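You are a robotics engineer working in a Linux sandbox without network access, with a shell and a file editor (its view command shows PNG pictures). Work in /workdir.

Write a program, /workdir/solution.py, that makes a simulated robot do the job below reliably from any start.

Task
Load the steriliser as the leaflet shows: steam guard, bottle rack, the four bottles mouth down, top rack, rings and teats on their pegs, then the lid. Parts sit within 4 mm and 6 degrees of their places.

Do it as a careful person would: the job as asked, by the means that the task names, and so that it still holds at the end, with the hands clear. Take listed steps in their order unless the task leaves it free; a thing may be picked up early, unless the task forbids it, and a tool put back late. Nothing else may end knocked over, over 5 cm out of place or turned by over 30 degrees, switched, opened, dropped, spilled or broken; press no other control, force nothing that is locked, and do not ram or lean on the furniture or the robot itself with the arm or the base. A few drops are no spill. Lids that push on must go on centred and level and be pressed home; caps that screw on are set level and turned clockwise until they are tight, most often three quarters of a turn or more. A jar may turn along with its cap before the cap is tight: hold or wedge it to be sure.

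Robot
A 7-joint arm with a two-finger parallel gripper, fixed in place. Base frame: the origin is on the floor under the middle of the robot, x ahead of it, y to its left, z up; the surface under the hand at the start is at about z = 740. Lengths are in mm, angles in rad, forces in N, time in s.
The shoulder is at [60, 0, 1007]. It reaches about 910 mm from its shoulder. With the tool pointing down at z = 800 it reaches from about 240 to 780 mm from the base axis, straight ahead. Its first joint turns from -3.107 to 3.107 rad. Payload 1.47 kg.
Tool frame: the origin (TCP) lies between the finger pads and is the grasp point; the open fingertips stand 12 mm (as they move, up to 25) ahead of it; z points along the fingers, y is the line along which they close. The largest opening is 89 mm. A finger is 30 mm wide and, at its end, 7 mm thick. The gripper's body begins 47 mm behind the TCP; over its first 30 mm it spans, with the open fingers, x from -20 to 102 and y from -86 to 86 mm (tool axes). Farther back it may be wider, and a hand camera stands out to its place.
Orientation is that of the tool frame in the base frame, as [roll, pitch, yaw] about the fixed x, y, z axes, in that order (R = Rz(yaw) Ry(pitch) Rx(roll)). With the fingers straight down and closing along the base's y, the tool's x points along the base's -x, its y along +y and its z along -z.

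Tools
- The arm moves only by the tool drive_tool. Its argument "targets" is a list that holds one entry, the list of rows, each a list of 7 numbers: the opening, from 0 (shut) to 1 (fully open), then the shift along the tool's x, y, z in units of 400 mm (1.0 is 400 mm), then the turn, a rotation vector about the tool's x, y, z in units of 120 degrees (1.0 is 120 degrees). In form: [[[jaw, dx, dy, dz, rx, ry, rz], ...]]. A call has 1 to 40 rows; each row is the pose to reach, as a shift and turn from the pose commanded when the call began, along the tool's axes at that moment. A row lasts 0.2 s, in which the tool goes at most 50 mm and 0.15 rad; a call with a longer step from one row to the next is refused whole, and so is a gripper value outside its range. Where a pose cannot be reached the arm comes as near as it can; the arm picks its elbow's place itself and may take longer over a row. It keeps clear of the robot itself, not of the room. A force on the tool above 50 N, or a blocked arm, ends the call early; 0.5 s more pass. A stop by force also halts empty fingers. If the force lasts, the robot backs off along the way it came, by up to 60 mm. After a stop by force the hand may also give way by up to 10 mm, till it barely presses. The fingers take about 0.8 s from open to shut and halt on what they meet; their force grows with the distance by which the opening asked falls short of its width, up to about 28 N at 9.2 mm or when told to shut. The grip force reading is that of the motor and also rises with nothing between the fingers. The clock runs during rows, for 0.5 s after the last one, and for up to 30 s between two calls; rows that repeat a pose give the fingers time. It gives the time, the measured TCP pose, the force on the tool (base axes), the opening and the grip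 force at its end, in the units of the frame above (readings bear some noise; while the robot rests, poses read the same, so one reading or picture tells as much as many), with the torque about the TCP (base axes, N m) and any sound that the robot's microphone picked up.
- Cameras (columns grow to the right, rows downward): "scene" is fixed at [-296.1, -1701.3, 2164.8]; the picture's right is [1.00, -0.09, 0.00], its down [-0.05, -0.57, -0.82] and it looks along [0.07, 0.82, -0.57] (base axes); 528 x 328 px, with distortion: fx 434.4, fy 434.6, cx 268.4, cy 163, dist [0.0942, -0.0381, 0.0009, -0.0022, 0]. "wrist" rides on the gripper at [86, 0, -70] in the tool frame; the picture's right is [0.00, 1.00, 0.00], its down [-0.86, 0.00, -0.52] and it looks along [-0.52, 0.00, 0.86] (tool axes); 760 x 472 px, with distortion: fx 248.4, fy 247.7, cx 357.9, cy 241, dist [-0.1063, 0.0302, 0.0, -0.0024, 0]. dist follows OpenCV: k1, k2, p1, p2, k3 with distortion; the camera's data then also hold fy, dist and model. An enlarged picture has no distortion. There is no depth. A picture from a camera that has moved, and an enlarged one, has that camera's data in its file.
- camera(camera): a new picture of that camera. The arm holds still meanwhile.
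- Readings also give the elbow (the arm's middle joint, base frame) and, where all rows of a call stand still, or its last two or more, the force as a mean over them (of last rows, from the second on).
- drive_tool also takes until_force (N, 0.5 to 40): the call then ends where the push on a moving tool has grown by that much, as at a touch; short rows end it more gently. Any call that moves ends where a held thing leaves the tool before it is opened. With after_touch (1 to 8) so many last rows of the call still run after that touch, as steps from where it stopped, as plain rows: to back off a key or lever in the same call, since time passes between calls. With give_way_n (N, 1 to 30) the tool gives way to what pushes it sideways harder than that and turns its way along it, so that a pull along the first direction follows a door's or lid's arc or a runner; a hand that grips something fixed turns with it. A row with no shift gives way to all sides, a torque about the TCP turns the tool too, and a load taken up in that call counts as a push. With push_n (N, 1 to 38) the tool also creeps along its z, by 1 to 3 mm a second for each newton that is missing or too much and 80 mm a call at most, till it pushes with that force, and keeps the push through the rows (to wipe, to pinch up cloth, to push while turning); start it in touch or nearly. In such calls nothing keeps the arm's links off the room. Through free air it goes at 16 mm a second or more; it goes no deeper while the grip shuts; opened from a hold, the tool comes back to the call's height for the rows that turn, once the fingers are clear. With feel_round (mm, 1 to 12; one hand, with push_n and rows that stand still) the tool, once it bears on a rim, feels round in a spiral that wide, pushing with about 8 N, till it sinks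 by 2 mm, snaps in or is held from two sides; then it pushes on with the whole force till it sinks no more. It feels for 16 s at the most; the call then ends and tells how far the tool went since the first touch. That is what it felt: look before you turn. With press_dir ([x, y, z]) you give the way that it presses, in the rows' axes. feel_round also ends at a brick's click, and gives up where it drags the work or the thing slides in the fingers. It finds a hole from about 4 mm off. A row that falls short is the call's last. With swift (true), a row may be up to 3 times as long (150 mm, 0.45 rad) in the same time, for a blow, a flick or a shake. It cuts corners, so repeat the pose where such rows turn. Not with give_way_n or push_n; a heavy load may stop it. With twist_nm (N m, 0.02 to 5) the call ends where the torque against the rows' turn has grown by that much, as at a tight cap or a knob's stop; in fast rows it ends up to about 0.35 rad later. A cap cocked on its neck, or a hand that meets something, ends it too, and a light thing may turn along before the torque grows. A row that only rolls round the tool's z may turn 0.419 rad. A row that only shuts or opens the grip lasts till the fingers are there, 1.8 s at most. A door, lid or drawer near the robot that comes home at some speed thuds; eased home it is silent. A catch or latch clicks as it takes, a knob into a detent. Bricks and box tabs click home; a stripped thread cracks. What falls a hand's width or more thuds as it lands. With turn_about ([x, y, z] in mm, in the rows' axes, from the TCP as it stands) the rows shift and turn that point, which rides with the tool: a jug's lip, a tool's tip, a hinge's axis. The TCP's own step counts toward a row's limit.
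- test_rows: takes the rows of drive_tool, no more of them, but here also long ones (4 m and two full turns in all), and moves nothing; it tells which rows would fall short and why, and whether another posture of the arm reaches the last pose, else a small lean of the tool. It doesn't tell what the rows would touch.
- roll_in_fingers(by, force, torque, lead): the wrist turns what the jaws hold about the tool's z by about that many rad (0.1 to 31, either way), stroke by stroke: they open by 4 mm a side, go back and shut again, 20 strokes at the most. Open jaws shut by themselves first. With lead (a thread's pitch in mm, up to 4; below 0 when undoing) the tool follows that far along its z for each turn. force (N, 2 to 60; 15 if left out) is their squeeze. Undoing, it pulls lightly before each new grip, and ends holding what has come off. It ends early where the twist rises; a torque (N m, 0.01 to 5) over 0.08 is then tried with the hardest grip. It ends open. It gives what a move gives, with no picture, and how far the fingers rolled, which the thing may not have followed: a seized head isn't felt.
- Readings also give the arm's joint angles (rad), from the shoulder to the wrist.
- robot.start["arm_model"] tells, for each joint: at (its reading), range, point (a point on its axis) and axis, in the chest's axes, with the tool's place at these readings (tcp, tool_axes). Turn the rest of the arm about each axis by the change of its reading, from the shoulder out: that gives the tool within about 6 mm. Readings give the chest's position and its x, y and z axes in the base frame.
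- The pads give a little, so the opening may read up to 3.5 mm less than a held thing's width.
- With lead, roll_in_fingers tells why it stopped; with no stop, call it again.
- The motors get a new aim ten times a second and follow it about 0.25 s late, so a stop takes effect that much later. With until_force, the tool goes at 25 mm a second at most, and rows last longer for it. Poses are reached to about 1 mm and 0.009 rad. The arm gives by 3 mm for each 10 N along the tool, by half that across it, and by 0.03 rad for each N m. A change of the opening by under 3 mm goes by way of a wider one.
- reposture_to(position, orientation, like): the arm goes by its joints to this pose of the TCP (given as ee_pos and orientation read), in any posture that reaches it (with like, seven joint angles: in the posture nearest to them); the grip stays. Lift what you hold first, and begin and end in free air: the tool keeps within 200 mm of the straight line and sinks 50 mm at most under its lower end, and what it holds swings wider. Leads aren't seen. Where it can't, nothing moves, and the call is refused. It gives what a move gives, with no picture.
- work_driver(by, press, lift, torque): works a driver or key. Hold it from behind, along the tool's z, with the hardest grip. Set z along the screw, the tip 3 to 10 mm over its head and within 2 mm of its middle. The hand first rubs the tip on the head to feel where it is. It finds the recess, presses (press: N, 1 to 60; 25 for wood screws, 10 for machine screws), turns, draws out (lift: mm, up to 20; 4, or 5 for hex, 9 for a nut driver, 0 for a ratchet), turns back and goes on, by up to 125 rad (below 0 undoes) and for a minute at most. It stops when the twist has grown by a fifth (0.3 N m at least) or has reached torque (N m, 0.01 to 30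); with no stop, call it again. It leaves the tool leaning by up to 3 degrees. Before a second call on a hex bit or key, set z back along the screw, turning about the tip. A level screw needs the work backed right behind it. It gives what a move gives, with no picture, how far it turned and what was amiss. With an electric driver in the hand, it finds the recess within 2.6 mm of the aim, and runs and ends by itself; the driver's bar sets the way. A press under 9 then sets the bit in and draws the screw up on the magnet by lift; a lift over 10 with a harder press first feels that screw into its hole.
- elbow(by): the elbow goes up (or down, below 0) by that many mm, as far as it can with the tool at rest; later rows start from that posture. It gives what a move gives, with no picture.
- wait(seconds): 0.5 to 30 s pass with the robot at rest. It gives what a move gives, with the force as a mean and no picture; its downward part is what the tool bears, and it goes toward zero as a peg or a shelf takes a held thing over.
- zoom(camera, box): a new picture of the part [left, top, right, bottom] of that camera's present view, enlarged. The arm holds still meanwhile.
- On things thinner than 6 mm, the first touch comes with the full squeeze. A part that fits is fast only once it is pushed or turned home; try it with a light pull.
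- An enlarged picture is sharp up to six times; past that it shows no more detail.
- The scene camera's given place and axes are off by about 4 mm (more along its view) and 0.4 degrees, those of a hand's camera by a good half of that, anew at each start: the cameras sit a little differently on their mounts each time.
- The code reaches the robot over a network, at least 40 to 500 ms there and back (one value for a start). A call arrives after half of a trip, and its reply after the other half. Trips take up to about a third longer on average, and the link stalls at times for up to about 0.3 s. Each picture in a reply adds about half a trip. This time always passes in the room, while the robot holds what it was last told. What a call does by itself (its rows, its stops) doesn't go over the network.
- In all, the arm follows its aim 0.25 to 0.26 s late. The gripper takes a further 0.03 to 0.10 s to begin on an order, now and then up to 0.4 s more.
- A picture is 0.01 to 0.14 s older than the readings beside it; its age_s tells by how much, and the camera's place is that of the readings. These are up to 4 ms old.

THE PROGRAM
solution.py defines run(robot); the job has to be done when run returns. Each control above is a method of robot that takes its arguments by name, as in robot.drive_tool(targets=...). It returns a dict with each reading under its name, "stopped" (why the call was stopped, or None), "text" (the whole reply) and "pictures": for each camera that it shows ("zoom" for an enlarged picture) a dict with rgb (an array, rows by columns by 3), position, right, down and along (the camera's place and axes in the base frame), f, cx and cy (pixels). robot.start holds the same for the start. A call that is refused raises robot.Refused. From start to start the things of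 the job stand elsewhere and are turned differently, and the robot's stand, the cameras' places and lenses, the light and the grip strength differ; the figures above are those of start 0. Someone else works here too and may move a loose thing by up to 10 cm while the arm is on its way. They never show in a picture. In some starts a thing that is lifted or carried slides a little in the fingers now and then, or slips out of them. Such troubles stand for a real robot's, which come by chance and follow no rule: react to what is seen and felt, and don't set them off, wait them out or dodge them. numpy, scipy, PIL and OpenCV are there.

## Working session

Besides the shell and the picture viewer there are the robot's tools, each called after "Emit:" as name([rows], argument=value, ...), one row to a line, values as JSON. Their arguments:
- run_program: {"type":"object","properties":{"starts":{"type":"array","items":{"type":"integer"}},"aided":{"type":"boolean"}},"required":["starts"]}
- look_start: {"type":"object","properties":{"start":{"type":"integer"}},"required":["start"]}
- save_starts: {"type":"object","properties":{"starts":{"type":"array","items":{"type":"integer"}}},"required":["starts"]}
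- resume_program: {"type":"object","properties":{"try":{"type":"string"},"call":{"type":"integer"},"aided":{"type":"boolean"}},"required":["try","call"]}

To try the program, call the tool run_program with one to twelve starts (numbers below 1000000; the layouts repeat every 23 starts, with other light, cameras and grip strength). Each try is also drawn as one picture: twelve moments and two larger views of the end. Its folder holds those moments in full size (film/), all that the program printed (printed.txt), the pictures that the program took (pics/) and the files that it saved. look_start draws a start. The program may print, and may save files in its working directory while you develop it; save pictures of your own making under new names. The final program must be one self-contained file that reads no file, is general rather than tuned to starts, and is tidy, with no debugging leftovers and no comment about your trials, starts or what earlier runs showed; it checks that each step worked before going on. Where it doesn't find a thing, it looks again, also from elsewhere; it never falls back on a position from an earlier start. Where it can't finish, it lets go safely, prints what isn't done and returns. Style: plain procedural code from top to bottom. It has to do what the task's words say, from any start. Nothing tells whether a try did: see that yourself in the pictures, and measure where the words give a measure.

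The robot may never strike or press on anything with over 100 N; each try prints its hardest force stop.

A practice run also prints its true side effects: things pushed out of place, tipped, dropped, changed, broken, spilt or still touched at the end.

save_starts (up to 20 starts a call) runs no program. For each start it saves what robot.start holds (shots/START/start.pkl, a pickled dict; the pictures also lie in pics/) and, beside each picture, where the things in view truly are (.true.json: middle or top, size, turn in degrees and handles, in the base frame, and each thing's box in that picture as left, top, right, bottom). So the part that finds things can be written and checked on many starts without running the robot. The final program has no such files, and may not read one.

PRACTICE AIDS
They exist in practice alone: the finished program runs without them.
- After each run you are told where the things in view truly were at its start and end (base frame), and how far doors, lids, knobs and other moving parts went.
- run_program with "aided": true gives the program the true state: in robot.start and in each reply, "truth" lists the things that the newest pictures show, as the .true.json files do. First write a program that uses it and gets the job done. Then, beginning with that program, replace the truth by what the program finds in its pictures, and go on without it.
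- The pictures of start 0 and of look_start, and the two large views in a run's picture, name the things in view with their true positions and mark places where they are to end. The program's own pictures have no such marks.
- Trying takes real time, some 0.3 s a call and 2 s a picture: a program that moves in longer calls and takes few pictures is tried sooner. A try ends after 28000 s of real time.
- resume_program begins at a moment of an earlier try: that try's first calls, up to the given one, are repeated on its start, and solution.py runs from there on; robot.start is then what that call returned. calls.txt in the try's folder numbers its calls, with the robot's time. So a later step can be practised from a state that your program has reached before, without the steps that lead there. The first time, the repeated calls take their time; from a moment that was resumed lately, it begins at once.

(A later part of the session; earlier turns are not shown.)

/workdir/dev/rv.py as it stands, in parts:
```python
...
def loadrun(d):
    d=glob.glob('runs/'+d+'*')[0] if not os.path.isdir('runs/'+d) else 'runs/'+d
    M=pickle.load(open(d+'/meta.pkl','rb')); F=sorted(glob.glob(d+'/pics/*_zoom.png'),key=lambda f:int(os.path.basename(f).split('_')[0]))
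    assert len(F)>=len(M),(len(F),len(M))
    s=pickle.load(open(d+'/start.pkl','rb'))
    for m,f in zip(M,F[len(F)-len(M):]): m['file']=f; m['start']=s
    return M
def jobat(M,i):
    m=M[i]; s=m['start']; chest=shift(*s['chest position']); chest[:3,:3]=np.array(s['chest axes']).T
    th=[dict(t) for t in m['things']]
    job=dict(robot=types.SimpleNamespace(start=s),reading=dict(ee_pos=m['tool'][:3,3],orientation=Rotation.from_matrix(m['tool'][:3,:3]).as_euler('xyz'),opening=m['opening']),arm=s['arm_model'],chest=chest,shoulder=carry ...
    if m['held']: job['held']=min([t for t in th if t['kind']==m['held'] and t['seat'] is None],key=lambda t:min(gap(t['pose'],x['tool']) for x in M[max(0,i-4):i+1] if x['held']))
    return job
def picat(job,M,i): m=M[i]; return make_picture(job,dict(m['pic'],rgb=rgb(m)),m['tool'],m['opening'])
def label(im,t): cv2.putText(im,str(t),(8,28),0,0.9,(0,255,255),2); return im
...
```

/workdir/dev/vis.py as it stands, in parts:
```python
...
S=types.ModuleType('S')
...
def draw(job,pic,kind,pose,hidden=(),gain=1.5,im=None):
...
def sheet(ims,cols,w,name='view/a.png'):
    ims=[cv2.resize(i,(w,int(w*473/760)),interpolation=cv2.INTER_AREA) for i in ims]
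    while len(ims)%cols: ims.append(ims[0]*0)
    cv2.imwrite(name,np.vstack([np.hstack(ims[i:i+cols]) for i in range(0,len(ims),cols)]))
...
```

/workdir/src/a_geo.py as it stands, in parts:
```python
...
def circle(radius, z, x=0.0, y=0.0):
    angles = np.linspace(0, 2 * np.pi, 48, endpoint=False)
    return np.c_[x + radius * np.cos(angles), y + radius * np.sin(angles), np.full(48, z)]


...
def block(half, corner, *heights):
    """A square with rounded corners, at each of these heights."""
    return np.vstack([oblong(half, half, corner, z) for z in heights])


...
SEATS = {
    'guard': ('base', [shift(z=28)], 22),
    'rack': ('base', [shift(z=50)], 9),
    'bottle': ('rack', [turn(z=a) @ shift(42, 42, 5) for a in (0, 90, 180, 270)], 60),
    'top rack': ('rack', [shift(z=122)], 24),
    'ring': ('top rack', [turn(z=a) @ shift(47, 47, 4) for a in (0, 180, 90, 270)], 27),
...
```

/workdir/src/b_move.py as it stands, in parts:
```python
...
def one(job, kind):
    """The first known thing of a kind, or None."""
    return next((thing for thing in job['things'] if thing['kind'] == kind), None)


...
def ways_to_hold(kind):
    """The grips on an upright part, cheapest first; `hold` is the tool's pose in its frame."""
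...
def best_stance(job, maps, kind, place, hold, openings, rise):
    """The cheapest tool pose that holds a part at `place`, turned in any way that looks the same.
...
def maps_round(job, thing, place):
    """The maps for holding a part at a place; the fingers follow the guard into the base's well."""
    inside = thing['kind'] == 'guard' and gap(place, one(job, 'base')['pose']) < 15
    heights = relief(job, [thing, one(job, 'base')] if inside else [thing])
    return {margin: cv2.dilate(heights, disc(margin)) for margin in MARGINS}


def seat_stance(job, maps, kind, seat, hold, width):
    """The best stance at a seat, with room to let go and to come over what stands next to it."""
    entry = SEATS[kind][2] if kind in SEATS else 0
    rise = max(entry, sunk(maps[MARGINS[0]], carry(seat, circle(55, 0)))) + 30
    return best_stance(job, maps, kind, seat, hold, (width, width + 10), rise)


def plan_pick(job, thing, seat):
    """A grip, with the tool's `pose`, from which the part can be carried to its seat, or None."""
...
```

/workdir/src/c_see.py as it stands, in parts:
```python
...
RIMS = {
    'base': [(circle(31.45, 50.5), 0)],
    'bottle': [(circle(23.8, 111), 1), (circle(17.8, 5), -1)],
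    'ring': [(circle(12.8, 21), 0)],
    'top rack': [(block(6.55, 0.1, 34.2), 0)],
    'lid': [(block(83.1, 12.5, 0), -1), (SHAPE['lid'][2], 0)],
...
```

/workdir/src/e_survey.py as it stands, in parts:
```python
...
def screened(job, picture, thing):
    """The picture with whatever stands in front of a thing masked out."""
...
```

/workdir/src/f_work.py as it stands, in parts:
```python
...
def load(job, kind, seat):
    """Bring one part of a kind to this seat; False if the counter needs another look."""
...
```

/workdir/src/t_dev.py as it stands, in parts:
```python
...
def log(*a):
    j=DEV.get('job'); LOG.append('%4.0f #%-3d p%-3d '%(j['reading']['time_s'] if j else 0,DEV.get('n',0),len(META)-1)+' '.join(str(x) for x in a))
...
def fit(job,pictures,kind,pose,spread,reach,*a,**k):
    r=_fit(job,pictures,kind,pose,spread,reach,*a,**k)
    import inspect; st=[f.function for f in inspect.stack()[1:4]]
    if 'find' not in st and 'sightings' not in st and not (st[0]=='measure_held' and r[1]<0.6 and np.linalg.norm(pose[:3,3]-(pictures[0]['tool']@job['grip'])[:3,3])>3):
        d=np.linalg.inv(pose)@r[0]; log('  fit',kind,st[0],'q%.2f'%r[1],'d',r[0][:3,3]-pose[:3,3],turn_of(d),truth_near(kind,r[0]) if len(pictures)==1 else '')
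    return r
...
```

```bash
cd /workdir; grep -v "  fit .* measure_standing" runs/036_start160/log.txt | cut -c1-200 | sed -n '28,120p'
```

```text
 168 #87  p20  > take rack[233.8 427.5 744. ]
 172 #90  p21    fit rack still_there q0.98 d [0.2 0.2 0.4] [ 0.   0.  -0.1] true[0.  0.3 0.9] tilt 0
 176 #93  p22    fit rack still_there q0.99 d [ 0.2 -0.  -0. ] [0. 0. 0.] true[-0.2  0.4  0.9] tilt 0
 182 #97  p23    fit rack still_there q0.96 d [ 0.   0.  -0.1] [0. 0. 0.] true[-0.2  0.3  1. ] tilt 0
 190 #103 p24    fit rack measure_held q0.98 d [ 0.1 -0.2 -0. ] [ 0.3  0.1 -0.1] true[-1.   0.5  1.1] tilt 0
 190 #103 p24  < take True F [0.6, 0.5, -1.8] op 11.8
 190 #103 p24  > put rack[234.5 428.1 769.3]
 194 #106 p25    fit base find_stack q0.92 d [-0.3  0.5 -0.1] [ 0.  0. -0.] true[-0.2  0.2  4. ] tilt 0
 200 #110 p26    fit rack measure_held q0.98 d [-0.2 -0.3 -0.3] [-0.1  0.   0.1] true[-0.4  1.   1.1] tilt 0
 208 #116 p26  > lower 
 211 #117 p26  < lower 0.18589465437219133 F [-0.3, 0.0, 0.0] op 11.8
 211 #117 p26  < put True F [-0.3, 0.0, 0.0] op 11.8
 211 #117 p26  > let_go 
 215 #119 p26  < let_go None F [-0.6, 0.2, 0.2] op 20.5
 215 #119 p26  > check_seat rack[451.1 351.7 790. ]
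 218 #122 p27    fit rack check_seat q0.80 d [-0.8  0.   0. ] [ 0.   0.  -0.1] true[0.7 0.3 1.4] tilt 0
 218 #122 p27    fit rack check_seat q0.88 d [-0.4  1.   1.3] [ 0.   0.7 -0.1] true[-0.3 -1.4  0.1] tilt 0
 218 #122 p27  < check_seat True F [0.3, -0.4, 1.0] op 89.0
 218 #122 p27  > take bottle[700.7 166.  744. ]
 223 #125 p28    fit bottle still_there q0.91 d [ 0.3 -0.7 -0.4] [0. 0. 0.] true[0.  0.6 0.4] tilt 0
 227 #128 p29    fit bottle still_there q0.91 d [ 0.1  0.1 -0.2] [0. 0. 0.] true[-0.1  0.6  0.6] tilt 0
 234 #132 p30    fit bottle still_there q0.89 d [0.1 0.  0.3] [0. 0. 0.] true[-0.1  0.6  0.3] tilt 0
 241 #137 p31    fit bottle measure_held q0.87 d [0.4 0.5 0.1] [ 0.2  0.1 -0. ] true[ 0.   0.1 -0.2] tilt 0
 241 #137 p31    fit bottle measure_held q0.85 d [0.5 0.5 5.1] [0.2 0.  0. ] true[ 0.   0.1 -0.2] tilt 0
 241 #137 p31  < take True F [-0.3, -0.1, -0.8] op 49.0
 241 #137 p31  > put bottle[700.5 165.7 769.3]
 249 #140 p32    fit base find_stack q0.85 d [-4.1 -4.8 -0. ] [0. 0. 0.] true[3.7 5.3 4. ] tilt 0
 252 #143 p33    fit bottle measure_held q0.81 d [0.2 0.  0.1] [-0.1 -0.  -0. ] true[-0.7  0.1 -0.1] tilt 0
 252 #143 p33    fit bottle measure_held q0.78 d [ 0.  -0.9  5.5] [-0.6  1.  -0. ] true[-0.8 -0.2 -0.5] tilt 0
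 261 #149 p33  > lower 
 267 #151 p33  < lower 1.0015287391962602 F [1.3, 1.1, 0.1] op 49.0
 267 #151 p33  < put True F [1.3, 1.1, 0.1] op 49.0
 267 #151 p33  > let_go 
 271 #153 p33  < let_go None F [-0.4, 0.0, 0.0] op 59.5
 271 #153 p33  > check_seat bottle[442.3 405.2 795.8]
 274 #156 p34    fit bottle check_seat q0.87 d [1.4 4.7 0. ] [ 0.  0. -0.] true[0.3 0.  0.2] tilt 0
 274 #156 p34    fit bottle check_seat q0.87 d [ 1.4  5.1 -0.9] [ 0.2 -0.5 -0. ] true[0.5 0.1 1.2] tilt 0
 279 #159 p35    fit bottle check_seat q0.83 d [1.5 4.8 0. ] [ 0.  0. -0.] true[ 0.2 -0.   0.2] tilt 0
 279 #159 p35    fit bottle check_seat q0.82 d [ 1.1  5.1 -2.5] [ 0.4 -0.5  0. ] true[0.6 0.3 2.7] tilt 0
 279 #159 p35  < check_seat False F [0.4, 0.1, -0.4] op 88.9
 279 #159 p35  > take_stock 
 309 #177 p41  > straighten_arm 
 313 #179 p41  < straighten_arm None F [-0.1, -0.2, 0.0] op 88.9
 331 #191 p44  < take_stock None F [-0.4, -0.1, 0.4] op 88.9
 331 #191 p44  > look_closely bottle[443.  410.3 794.8]
 340 #194 p45  < look_closely None F [-0.3, -0.1, -0.6] op 88.9
 340 #194 p45  > look_closely bottle[554.4 229.2 744. ]
 357 #197 p46  < look_closely None F [-0.5, -0.2, -0.5] op 88.9
 357 #197 p46  > look_closely bottle[875.5 179.  740. ]
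 368 #200 p47  < look_closely None F [0.6, 1.0, -0.2] op 88.9
 368 #200 p47  > look_closely bottle[714.8 324.8 740. ]
 379 #203 p48  < look_closely None F [-0.3, 1.4, 0.2] op 88.9
 379 #203 p48  > take bottle[555.2 228.3 744. ]
 389 #206 p49    fit bottle still_there q0.93 d [-0.5 -0.4 -1. ] [0. 0. 0.] true[0.3 0.1 1. ] tilt 0
 393 #209 p50    fit bottle still_there q0.88 d [0.1 0.  0.3] [0. 0. 0.] true[0.2 0.1 0.7] tilt 0
 405 #217 p51    fit bottle still_there q0.79 d [ 0.1 -0.1  0.5] [0. 0. 0.] true[0.1 0.2 0.2] tilt 0
 413 #223 p52    fit bottle measure_held q0.86 d [-0.   0.2 -0.1] [ 0.2  0.4 -0. ] true[0.2 0.2 0. ] tilt 0
 413 #223 p52    fit bottle measure_held q0.85 d [-0.   0.1  4.8] [0.2 0.4 0. ] true[0.3 0.2 0.1] tilt 0
 413 #223 p52  < take True F [-0.5, -0.4, -0.1] op 49.4
 413 #223 p52  > put bottle[554.6 227.9 769.3]
 420 #225 p52  SHORT [444.4 412.2 993.4] time_s: 420.0 | ee_pos: [445.0, 415.2, 1010.7] | orientation: [3.126, -0.03, 1.068] | wrist_force: [0.1, -1.1, 21.4] | mean force: [-0.14, -1.09, 22.27] | mome
 420 #225 p52  < put False F [0.1, -1.1, 21.4] op 49.1
 420 #225 p52  > stand_at 
 425 #227 p52  SHORT [554.3 228.3 882.4] time_s: 425.3 | ee_pos: [551.2, 222.9, 867.3] | orientation: [3.124, 0.017, 0.419] | wrist_force: [0.7, -0.1, 0.4] | mean force: [-0.03, 0.38, -0.25] | moment:
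 427 #228 p52  > lower 
 432 #230 p52  < lower -3.219623092861525 F [0.3, 0.0, 0.0] op 48.9
 432 #230 p52  > let_go 
 436 #232 p52  < let_go None F [1.1, -1.1, -0.5] op 59.2
 436 #232 p52  < stand_at None F [1.1, -1.1, -0.5] op 59.2
 436 #232 p52  > take_stock 
 484 #262 p61  < take_stock None F [0.7, -0.6, 0.5] op 88.8
 484 #262 p61  > look_closely bottle[596.6 199.4 744. ]
 500 #265 p62  < look_closely None F [-0.9, 0.1, 1.4] op 88.8
 500 #265 p62  > look_closely bottle[875.2 179.  740. ]
 510 #268 p63  < look_closely None F [0.5, 0.5, -0.5] op 88.8
 510 #268 p63  > look_closely bottle[714.6 324.3 740. ]
 522 #272 p64  < look_closely None F [-0.4, 0.9, -0.6] op 88.8
 522 #272 p64  > look_closely lying bottle[ -31.  -546.2  740. ]
 540 #276 p65  < look_closely None F [-0.8, 0.4, 0.0] op 88.8
 540 #276 p65  > set_upright lying bottle[ -31.  -546.2  740. ]
 540 #276 p65  > take lying bottle[ -31.  -546.2  740. ]
 566 #279 p66    fit lying bottle still_there q0.16 d [0.4 0.7 0.4] [0.  0.6 0.9] true[628.8 744.7  34.1] tilt 0
 570 #280 p66  < take False F [-0.1, -0.2, 0.0] op 88.8
 570 #280 p66  < set_upright None F [-0.1, -0.2, 0.0] op 88.8
 570 #280 p66  > take_stock 
 570 #280 p66  > straighten_arm 
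 570 #281 p66  TEXT drive_tool -260.9, 1130.3] out of reach, approached as far as the arm can: row 3 (row 3: the arm is stretched; short by 20.0 mm and 0.0 rad) joints allow a turn about the tool's z 
 573 #282 p66  SHORT [ -58.8 -574.4 1130. ] time_s: 573.1 | ee_pos: [-61.4, -572.2, 1033.2] | orientation: [3.142, 0.349, -2.358] | wrist_force: [0.0, -0.1, -0.2] | mean force: [-0.12, -0.29, 0.08] | 
 576 #283 p66  < straighten_arm None F [0.5, 0.5, 0.7] op 88.8
 596 #297 p70  TEXT drive_tool  out of reach, approached as far as the arm can: row 4 (row 4: the arm would meet the robot's body; short by 10.0 mm and 0.035 rad) joints allow a turn about the tool's 
 600 #298 p70  SHORT [  19.7  327.7 1150. ] time_s: 599.6 | ee_pos: [64.5, 329.6, 1150.9] | orientation: [3.139, -0.578, 1.566] | wrist_force: [0.4, 0.6, 0.3] | mean force: [0.13, 0.09, 0.01] | moment
 606 #303 p72  > straighten_arm 
 614 #305 p72  < straighten_arm None F [-1.0, 0.1, 0.6] op 88.8
```

View /workdir/runs/036_start160/film.png

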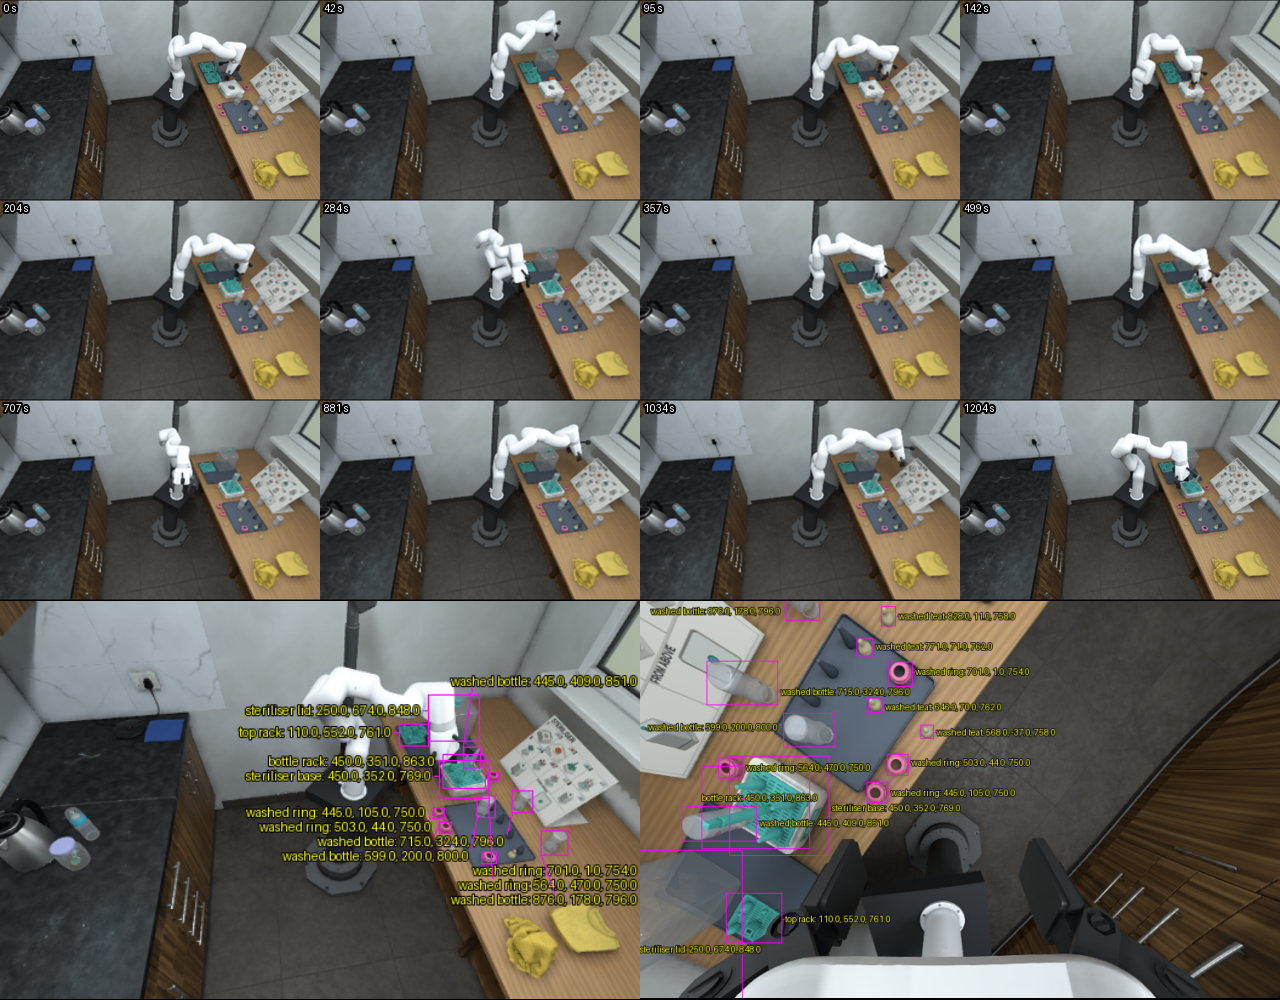

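```bash
cd /workdir; export OMP_NUM_THREADS=1; cat > dev/fs.py <<'EOF'
from rv import *
M=loadrun('036_start160'); ims=[]
for i in (25,32):
    job=jobat(M,i); pic=picat(job,M,i); b=one(job,'base'); sp=screened(job,pic,b)
    ims.append(label(draw(job,sp,'base',b['pose'],gain=1.1),'%d before'%i))
    p,q,_=fit(job,[sp],'base',b['pose'],(8,8,.3,0,0,4),8); print(q,p[:3,3]-b['pose'][:3,3]); ims.append(label(draw(job,sp,'base',p,gain=1.1),'%d after'%i))
    p,q,_=fit(job,[sp],'base',b['pose'],(8,8,.3,0,0,4),2); print('reach2',q,p[:3,3]-b['pose'][:3,3])
sheet(ims,2,800)
EOF
python dev/fs.py; grep -h "find_stack" runs/036*/log.txt | awk '{print $5,$7}' | sort | awk '{k=$1; q=substr($2,2); if($1=="top"){next}; n++; } END{print n}'; grep -H "find_stack" runs/0{15,16,19,26,30,31,32,35,36}*/log.txt | python3 -c "
import sys,re,numpy as np
R=[]
for l in sys.stdin:
    m=re.search(r'fit (base|top rack) find_stack q([\d.]+) d \[([^\]]*)\] \[([^\]]*)\] true\[([^\]]*)\]',l)
    if m: R.append((l[5:18],l.split()[3] if 0 else re.search(r' p(\d+)',l)[1],m[1],float(m[2]),np.array(m[3].split(),float),np.array(m[5].split(),float)))
print(len(R))
for r in R:
    if np.hypot(*r[4][:2])>1.8 or np.hypot(*r[5][:2])>2 or r[3]<0.55: print(r)
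"
```

```text
0.9219330855018587 [-0.28  0.45 -0.11]
reach2 0.9219330855018587 [-0.28  0.45 -0.11]
0.8465909090909091 [-4.09 -4.77 -0.02]
reach2 0.9944444444444445 [-0.34 -0.4  -0.02]
80
885
('015_start29/l', '128', 'top rack', 0.8, array([-0.9, -1.8, -0.1]), array([-0.1, -0.2, -0.2]))
('015_start34/l', '53', 'base', 0.81, array([-2.5,  0.1, -0. ]), array([2.5, 0.3, 4. ]))
('015_start34/l', '60', 'base', 0.96, array([ 2.7, -0.9, -0.1]), array([-0.3,  1.2,  4.1]))
('015_start47/l', '32', 'base', 0.86, array([-3.1, -0.1,  0.1]), array([4.1, 0.4, 4. ]))
('015_start47/l', '39', 'base', 1.0, array([ 3.2,  0.3, -0.1]), array([0.9, 0.1, 4.1]))
('015_start47/l', '121', 'top rack', 0.85, array([-1.7, -1. , -0.1]), array([-0.4,  0.4, -0.2]))
('016_start53/l', '32', 'base', 0.84, array([-4.8, -2. ,  0. ]), array([3.9, 1.7, 3.5]))
('016_start53/l', '35', 'base', 0.84, array([ 0.5, -0. ,  0. ]), array([3.4, 1.8, 3.5]))
('016_start53/l', '42', 'base', 1.0, array([4. , 2.1, 0. ]), array([-0.6, -0.3,  3.4]))
('016_start60/l', '114', 'top rack', 0.71, array([-1.7, -1.7, -0. ]), array([ 0.4,  0.3, -0.4]))
('019_start58/l', '28', 'base', 0.97, array([ 1. , -1.7, -0.4]), array([-0.3, -0.2,  4.1]))
('019_start70/l', '72', 'base', 0.74, array([-2.4,  0.5, -0. ]), array([ 2.8, -0.5,  3.9]))
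('019_start70/l', '79', 'base', 0.93, array([ 3.1, -0.1, -0. ]), array([-0.3, -0.4,  4. ]))
('019_start75/l', '32', 'base', 0.86, array([-2.3, -3.5,  0. ]), array([2.6, 3.1, 4.2]))
('019_start75/l', '39', 'base', 1.0, array([2.5, 3.1, 0. ]), array([ 0.1, -0. ,  4.2]))
('026_start104/', '46', 'base', 0.86, array([-4. , -0.4,  0. ]), array([ 4.1, -0.2,  3.8]))
('026_start104/', '53', 'base', 1.0, array([4.3, 0.4, 0. ]), array([-0.2, -0.7,  3.8]))
('030_start26/l', '161', 'top rack', 0.74, array([ 0.3,  2.8, -0. ]), array([ 0.1,  0.3, -0.2]))
('030_start30/l', '63', 'base', 0.88, array([-4. , -2.1,  0. ]), array([3.4, 1.4, 3.6]))
('030_start30/l', '70', 'base', 1.0, array([4.2, 1.8, 0. ]), array([-0.7, -0.4,  3.6]))
('031_start26/l', '25', 'base', 1.0, array([-0.2, -1.9,  0.2]), array([-0.1,  2. ,  3.3]))
('031_start26/l', '83', 'base', 0.76, array([-2.2,  0.5, -0. ]), array([ 1.4, -0.3,  3.5]))
('032_start29/l', '93', 'base', 0.78, array([-2.7, -2.1, -0. ]), array([2.4, 2.1, 3.8]))
('032_start29/l', '100', 'base', 0.94, array([ 2.9,  1.4, -0.1]), array([-0.5,  0.7,  3.9]))
('035_start145/', '32', 'base', 0.86, array([-3.8, -1.7,  0. ]), array([3.3, 1.4, 3.8]))
('035_start145/', '39', 'base', 1.0, array([3.8, 1.6, 0.1]), array([-0.5, -0.2,  3.7]))
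('036_start156/', '32', 'base', 0.88, array([-3.5,  0.6,  0. ]), array([ 3.3, -0.6,  3.7]))
('036_start156/', '39', 'base', 1.0, array([ 3.4, -0.4, -0. ]), array([-0.2, -0.1,  3.8]))
('036_start157/', '53', 'base', 0.72, array([-2.9, -2.5, -0. ]), array([3.4, 2.7, 4.1]))
('036_start157/', '60', 'base', 0.98, array([ 2.9,  2.8, -0.1]), array([ 0.5, -0.1,  4.2]))
('036_start160/', '32', 'base', 0.85, array([-4.1, -4.8, -0. ]), array([3.7, 5.3, 4. ]))
('036_start162/', '46', 'base', 0.86, array([-3.6, -0.4,  0. ]), array([4. , 0.2, 3.9]))
('036_start162/', '53', 'base', 0.74, array([ 0.1, -0.2,  0. ]), array([3.9, 0.4, 3.9]))
('036_start162/', '60', 'base', 0.91, array([ 3.6,  0.3, -0. ]), array([ 0.4, -0. ,  3.9]))
('036_start165/', '32', 'base', 0.87, array([-2.1, -2. , -0. ]), array([2.6, 2.6, 3.9]))
```

View /workdir/view/a.png

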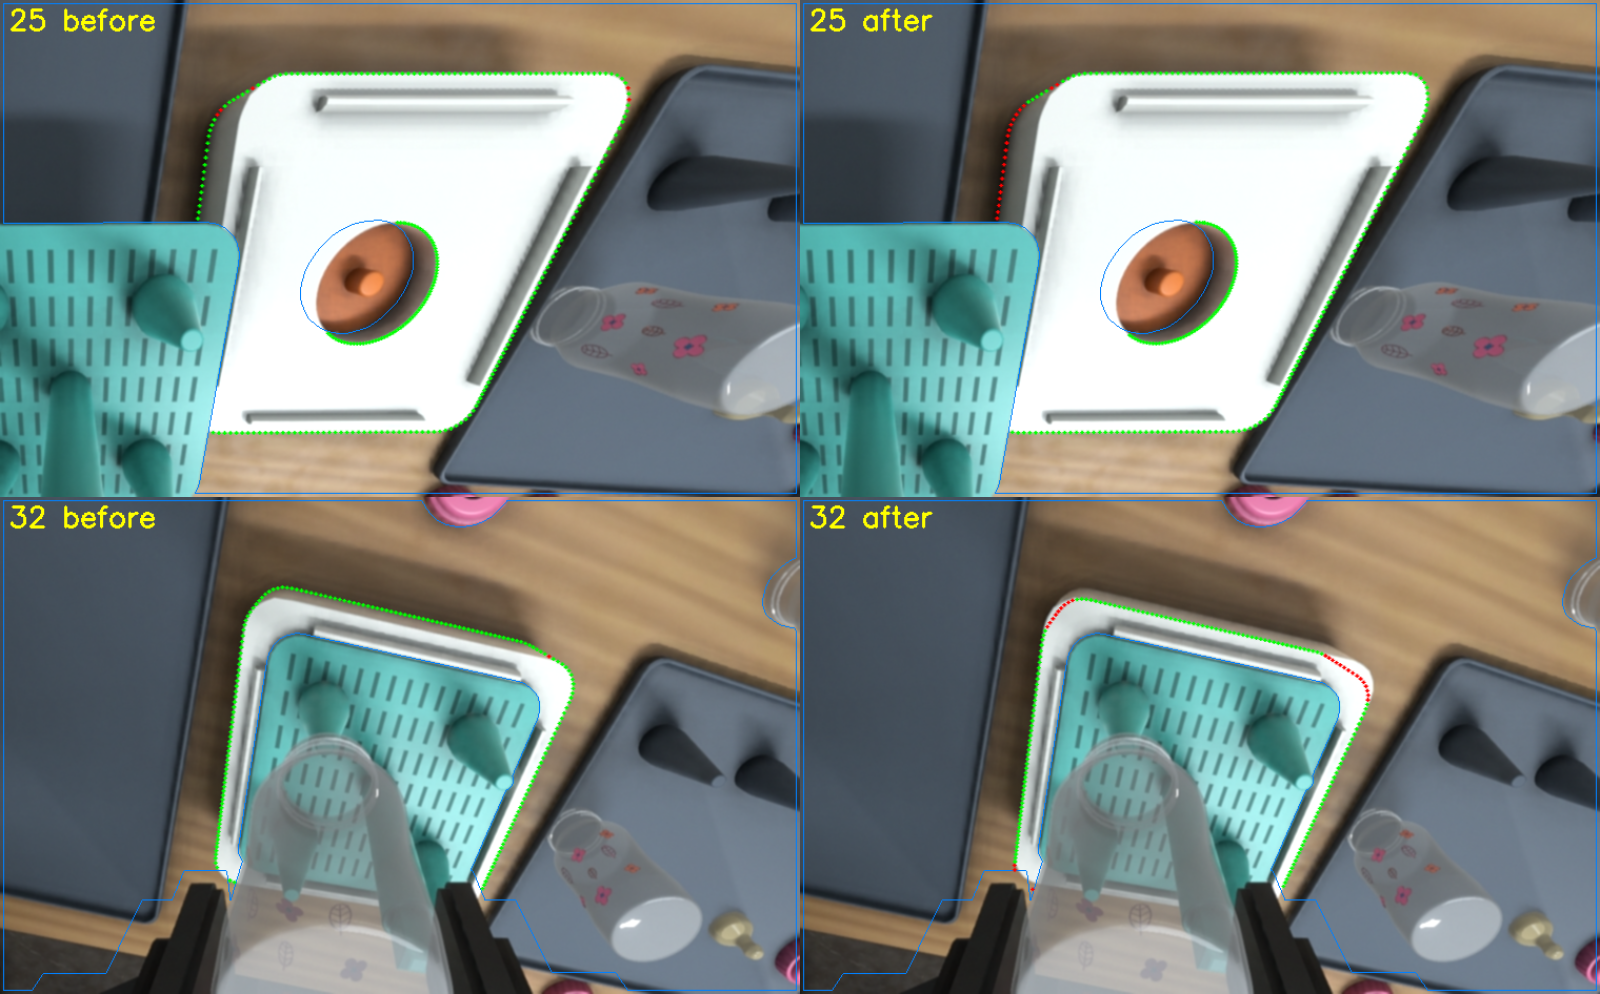

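```bash
cd /workdir; export OMP_NUM_THREADS=1; cat > dev/fs2.py <<'EOF'
from rv import *
import re
part=int(sys.argv[1]); R=[]
runs=sorted(d for b in ('015','016','019','026','030','032','035','036') for d in glob.glob('runs/'+b+'_*'))
for d in runs[part::2]:
    try: M=loadrun(d[5:])
    except Exception: continue
    for l in open(d+'/log.txt'):
        m=re.search(r' p(\d+) +fit base find_stack',l)
        if not m: continue
        i=int(m[1]); job=jobat(M,i); b=one(job,'base'); T=[t for t in M[i]['truth'] or [] if t['name']=='steriliser base']
        if not T: continue
        c=np.array(T[0]['centre'][:2]); sp=screened(job,picat(job,M,i),b); row=[d[5:],i,job['held']['kind'] if job['held'] else '',norm(b['pose'][:2,3]-c)]
        for rim in (0,1):
            S.RIMS['base']=[(circle(31.45,50.5),0)]+[(block(89.5,18,50.5),1)]*rim
            for reach in (2,8):
                p,q,_=fit(job,[sp],'base',b['pose'],(8,8,.3,0,0,4),reach); row+=[q,norm(p[:2,3]-c)]
        R.append(row)
pickle.dump(R,open('/tmp/fs%d.pkl'%part,'wb'))
EOF
(python dev/fs2.py 0 > /tmp/o0 2>&1 &); time python dev/fs2.py 1; sleep 25; cat /tmp/o0; python - <<'EOF'
import pickle,numpy as np
R=pickle.load(open('/tmp/fs0.pkl','rb'))+pickle.load(open('/tmp/fs1.pkl','rb')); A=np.array([r[3:] for r in R]); print(len(A))
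def st(n,e,q): print(n,'mean %.2f'%e.mean(),'>1.5:',(e>1.5).sum(),'>2.5:',(e>2.5).sum(),'max %.1f'%e.max(),'q min %.2f p5 %.2f'%(q.min(),np.percentile(q,5)))
st('prior',A[:,0],A[:,1])
for k,n in enumerate(('narrow','wide','rim narrow','rim wide')): st(n,A[:,2+2*k],A[:,1+2*k])
for o,n in ((0,'best'),(4,'rim best')):
    w=A[:,3+o]>A[:,1+o]+0.02; e=np.where(w,A[:,4+o],A[:,2+o]); st(n,e,np.maximum(A[:,3+o],A[:,1+o]))
    for i in np.flatnonzero(e>1.9): print('   ',R[i][:3],A[i].round(2))
EOF
```

```text
398
prior mean 0.65 >1.5: 18 >2.5: 13 max 4.4 q min 0.50 p5 0.82
narrow mean 0.68 >1.5: 15 >2.5: 3 max 3.9 q min 0.50 p5 0.82
wide mean 0.76 >1.5: 24 >2.5: 15 max 6.4 q min 0.69 p5 0.82
rim narrow mean 0.65 >1.5: 11 >2.5: 2 max 4.0 q min 0.56 p5 0.77
rim wide mean 0.65 >1.5: 10 >2.5: 1 max 3.8 q min 0.67 p5 0.78
best mean 0.65 >1.5: 11 >2.5: 2 max 3.9 q min 0.69 p5 0.84
    ['036_start157', 53, 'bottle'] [0.55 0.88 2.04 0.72 4.35 0.78 0.51 0.78 0.52]
    ['016_start53', 35, 'bottle'] [4.25 0.84 3.84 0.84 3.84 0.67 3.83 0.67 3.83]
    ['019_start79', 60, 'top rack'] [1.23 0.77 1.94 0.77 1.93 0.88 1.77 0.89 1.72]
    ['036_start162', 53, 'bottle'] [4.   0.74 3.95 0.74 3.94 0.56 3.95 0.93 0.54]
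rim best mean 0.64 >1.5: 9 >2.5: 1 max 3.8 q min 0.67 p5 0.79
    ['016_start53', 35, 'bottle'] [4.25 0.84 3.84 0.84 3.84 0.67 3.83 0.67 3.83]
real	1m6.196s
user	1m4.812s
sys	0m0.348s
```

```bash
cd /workdir; export OMP_NUM_THREADS=1; cat > dev/dbg.py <<'EOF'
from rv import *
M=loadrun('036_start160'); job=jobat(M,36); job['calibrated']=True
th=[t for t in job['things'] if t['kind']=='bottle' and t['pose'][2,3]>780][0]; print(th['pose'].round(2)); rack=one(job,'rack'); print(rack['pose'].round(2))
place=rack['pose']@SEATS['bottle'][1][0]
print(plan_pick(job,th,place))
here=maps_round(job,th,th['pose'])
for way in ways_to_hold('bottle')[:4]:
    print(way['cost'],way['opening'],best_stance(job,here,'bottle',th['pose'],way['hold'],(50,way['opening']),80)[0], seat_stance(job,here,'bottle',place,way['hold'],50)[0])
EOF
python dev/dbg.py; sed -n '/take_stock/,$p' runs/036_start160/log.txt | grep -n "p3[4-6]" | cut -c1-150 | head
```

```text
[[  0.65  -0.76   0.   443.76]
 [  0.76   0.65   0.   410.04]
 [  0.     0.     1.   794.79]
 [  0.     0.     0.     1.  ]]
[[  0.65  -0.76   0.   446.24]
 [  0.76   0.65   0.   346.91]
 [  0.     0.     1.   789.79]
 [  0.     0.     0.     1.  ]]
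{'cost': 0.0, 'hold': array([[  1.  ,   0.  ,   0.  ,   0.  ],
       [  0.  ,  -1.  ,  -0.  ,   0.  ],
       [  0.  ,   0.  ,  -1.  , 108.62],
       [  0.  ,   0.  ,   0.  ,   1.  ]]), 'width': 50, 'lowest': 86, 'opening': 80, 'pose': array([[  0.57,   0.82,   0.  , 443.76],
       [  0.82,  -0.57,  -0.  , 410.04],
       [  0.  ,   0.  ,  -1.  , 903.42],
       [  0.  ,   0.  ,   0.  ,   1.  ]])}
0.0 80 1.5143999620666253 1.5443585086360414
0.20661157024793386 80 1.5144330040400273 1.5880101668711608
0.8264462809917354 80 1.585368174648127 1.7198952548029465
1.0 80 1.514367032889404 1.5876121038589044
71: 274 #156 p34    fit bottle check_seat q0.87 d [1.4 4.7 0. ] [ 0.  0. -0.] true[0.3 0.  0.2] tilt 0
72: 274 #156 p34    fit bottle check_seat q0.87 d [ 1.4  5.1 -0.9] [ 0.2 -0.5 -0. ] true[0.5 0.1 1.2] tilt 0
73: 279 #159 p35    fit bottle check_seat q0.83 d [1.5 4.8 0. ] [ 0.  0. -0.] true[ 0.2 -0.   0.2] tilt 0
74: 279 #159 p35    fit bottle check_seat q0.82 d [ 1.1  5.1 -2.5] [ 0.4 -0.5  0. ] true[0.6 0.3 2.7] tilt 0
75: 279 #159 p35  < check_seat False F [0.4, 0.1, -0.4] op 88.9
76: 279 #159 p35  > take_stock 
```

```bash
cd /workdir; for f in runs/0{13,14,15,16,19,25,26,35,36}*/log.txt; do grep -H -E "< (take|put) False|< check_seat (False|None)|STOP|SHORT|thud" $f | head -4 | cut -c6-190 | sed 's/\/log.txt//; s/time_s.*//'; done | grep -v "start160" | head -70
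```

```text
013_start10: 158 #102 p24  STOP drive_tool stopped in row 4: the held thing left the tool; the commanded pose is now the measured one
013_start10: 161 #102 p24  < put False F [0.1, 0.2, 0.2] op 0.0
013_start10: 235 #150 p37  < take False F [-0.2, 0.2, 0.1] op 20.6
013_start10: 548 #377 p85  STOP drive_tool stopped in row 8: the held thing left the tool; the commanded pose is now the measured one
013_start14: 791 #647 p124 < check_seat False F [-0.8, -1.1, 0.4] op 88.3
013_start17: 681 #468 p90  < take False F [-0.2, 0.0, 0.3] op 57.6
013_start18: 143 #77  p19  STOP drive_tool stopped in row 2: it sank and bears again, or is held from two sides; the commanded pose is now the measured one
014_start21: 137 #88  p20  < check_seat False F [-0.5, 0.1, 0.2] op 88.5
014_start21: 145 #94  p22  < take False F [-0.2, -0.1, -0.3] op 43.6
014_start22: 734 #555 p113 < take False F [-0.5, 0.6, 0.2] op 44.0
014_start39: 421 #294 p61  STOP drive_tool stopped in row 2: it sank and bears again, or is held from two sides; the commanded pose is now the measured one
014_start39: 839 #617 p123 STOP drive_tool stopped in row 2: it sank and bears again, or is held from two sides; the commanded pose is now the measured one
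015_start29: 134 #92  p24  < take False F [0.2, -0.3, 0.5] op 20.7
015_start29: 525 #426 p90  < check_seat False F [0.3, 0.6, 0.0] op 88.9
015_start29: 668 #550 p114 < take False F [-0.2, -0.8, -0.1] op 44.5
015_start44: 151 #108 p24  < take False F [0.7, -0.5, 0.7] op 20.8
015_start46: 358 #284 p55  < take False F [0.1, 1.0, -0.2] op 88.9
015_start47: 786 #584 p107 < take False F [-1.3, 0.0, 0.3] op 44.5
015_start48: 133 #93  p22  < take False F [0.3, 0.8, 0.3] op 44.4
016_start35: 716 #420 p87  STOP drive_tool stopped in row 14: the held thing left the tool; the commanded pose is now the measured one
016_start35: 720 #420 p87  < put False F [0.1, 0.9, 0.1] op 0.0
016_start36: 812 #558 p106 < take False F [-1.3, -0.7, -0.5] op 44.6
016_start53: 793 #628 p124 STOP drive_tool stopped in row 3: the held thing left the tool; the commanded pose is now the measured one
016_start53: 798 #630 p124 < take False F [0.3, -0.5, -0.6] op 41.6
016_start60: 632 #512 p100 < take False F [-0.2, 0.1, 0.2] op 43.9
016_start62: 514 #359 p72  < take False F [-0.1, 0.2, 0.1] op 71.9
016_start64: 769 #597 p122 < take False F [-0.3, -0.2, -0.2] op 41.3
016_start65:  92 #51  p13  STOP drive_tool stopped in row 10: the force on the tool passed its limit at 50 N (the readings are from after the stop); the commanded pose is now th
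016_start65: 103 #51  p13  < take False F [0.6, 0.0, 1.2] op 88.8
016_start65: 641 #444 p89  STOP drive_tool stopped in row 10: the held thing left the tool; the commanded pose is now the measured one
016_start65: 641 #444 p89  TEXT drive_tool : [0.0, -0.3, 1007.0] chest axes: [[1.0, 0.0, 0.0001], [0.0, 1.0, 0.0], [-0.0001, 0.0, 1.0]] heard: thud stops so far: 1, the hardest 
019_start58: 103 #50  p14  < take False F [0.2, -0.1, -0.7] op 88.7
019_start70:  99 #50  p14  < take False F [-0.3, 0.5, -0.1] op 44.2
019_start70: 148 #79  p23  < take False F [-0.3, -0.4, 0.4] op 88.4
019_start85: 446 #288 p61  STOP drive_tool stopped in row 2: it sank and bears again, or is held from two sides; the commanded pose is now the measured one
025_start104: 399 #241 p52  SHORT [715.7 127.1 997.1] 
025_start104: 399 #241 p52  < put False F [0.5, 0.1, 0.0] op 48.9
026_start104: 771 #480 p97  SHORT [ 736.5   83.1 1130. ] 
026_start109: 471 #315 p64  < take False F [-0.1, -0.2, -0.5] op 72.2
026_start109: 856 #596 p119 STOP drive_tool stopped in row 7: the held thing left the tool; the commanded pose is now the measured one
026_start109: 858 #596 p119 < put False F [0.2, 2.4, 1.3] op 0.1
026_start109: 966 #671 p136 < take False F [0.1, 0.4, 0.0] op 88.5
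026_start127: 516 #328 p69  SHORT [ 731.8   33.9 1130. ] 
026_start127: 582 #376 p79  < take False F [0.6, -0.6, 0.4] op 72.1
026_start131:  41 #26  p5   SHORT [ 673.6   88.6 1130. ] 
035_start151: 425 #327 p66  STOP drive_tool stopped in row 10: the held thing left the tool; the commanded pose is now the measured one
035_start151: 425 #327 p66  TEXT drive_tool  -0.3, 1006.9] chest axes: [[1.0, 0.0, 0.0001], [0.0, 1.0, 0.0002], [-0.0001, -0.0002, 1.0]] heard: thud stopped in row 10: the held 
035_start151: 428 #327 p66  < put False F [0.5, -0.5, -0.2] op 0.0
035_start151: 926 #684 p143 < take False F [-0.1, -0.2, -0.4] op 88.8
036_start151:  96 #53  p14  < take False F [-0.2, -0.1, 0.4] op 88.7
036_start159: 622 #461 p92  < take False F [1.1, -1.0, -0.5] op 44.0
```

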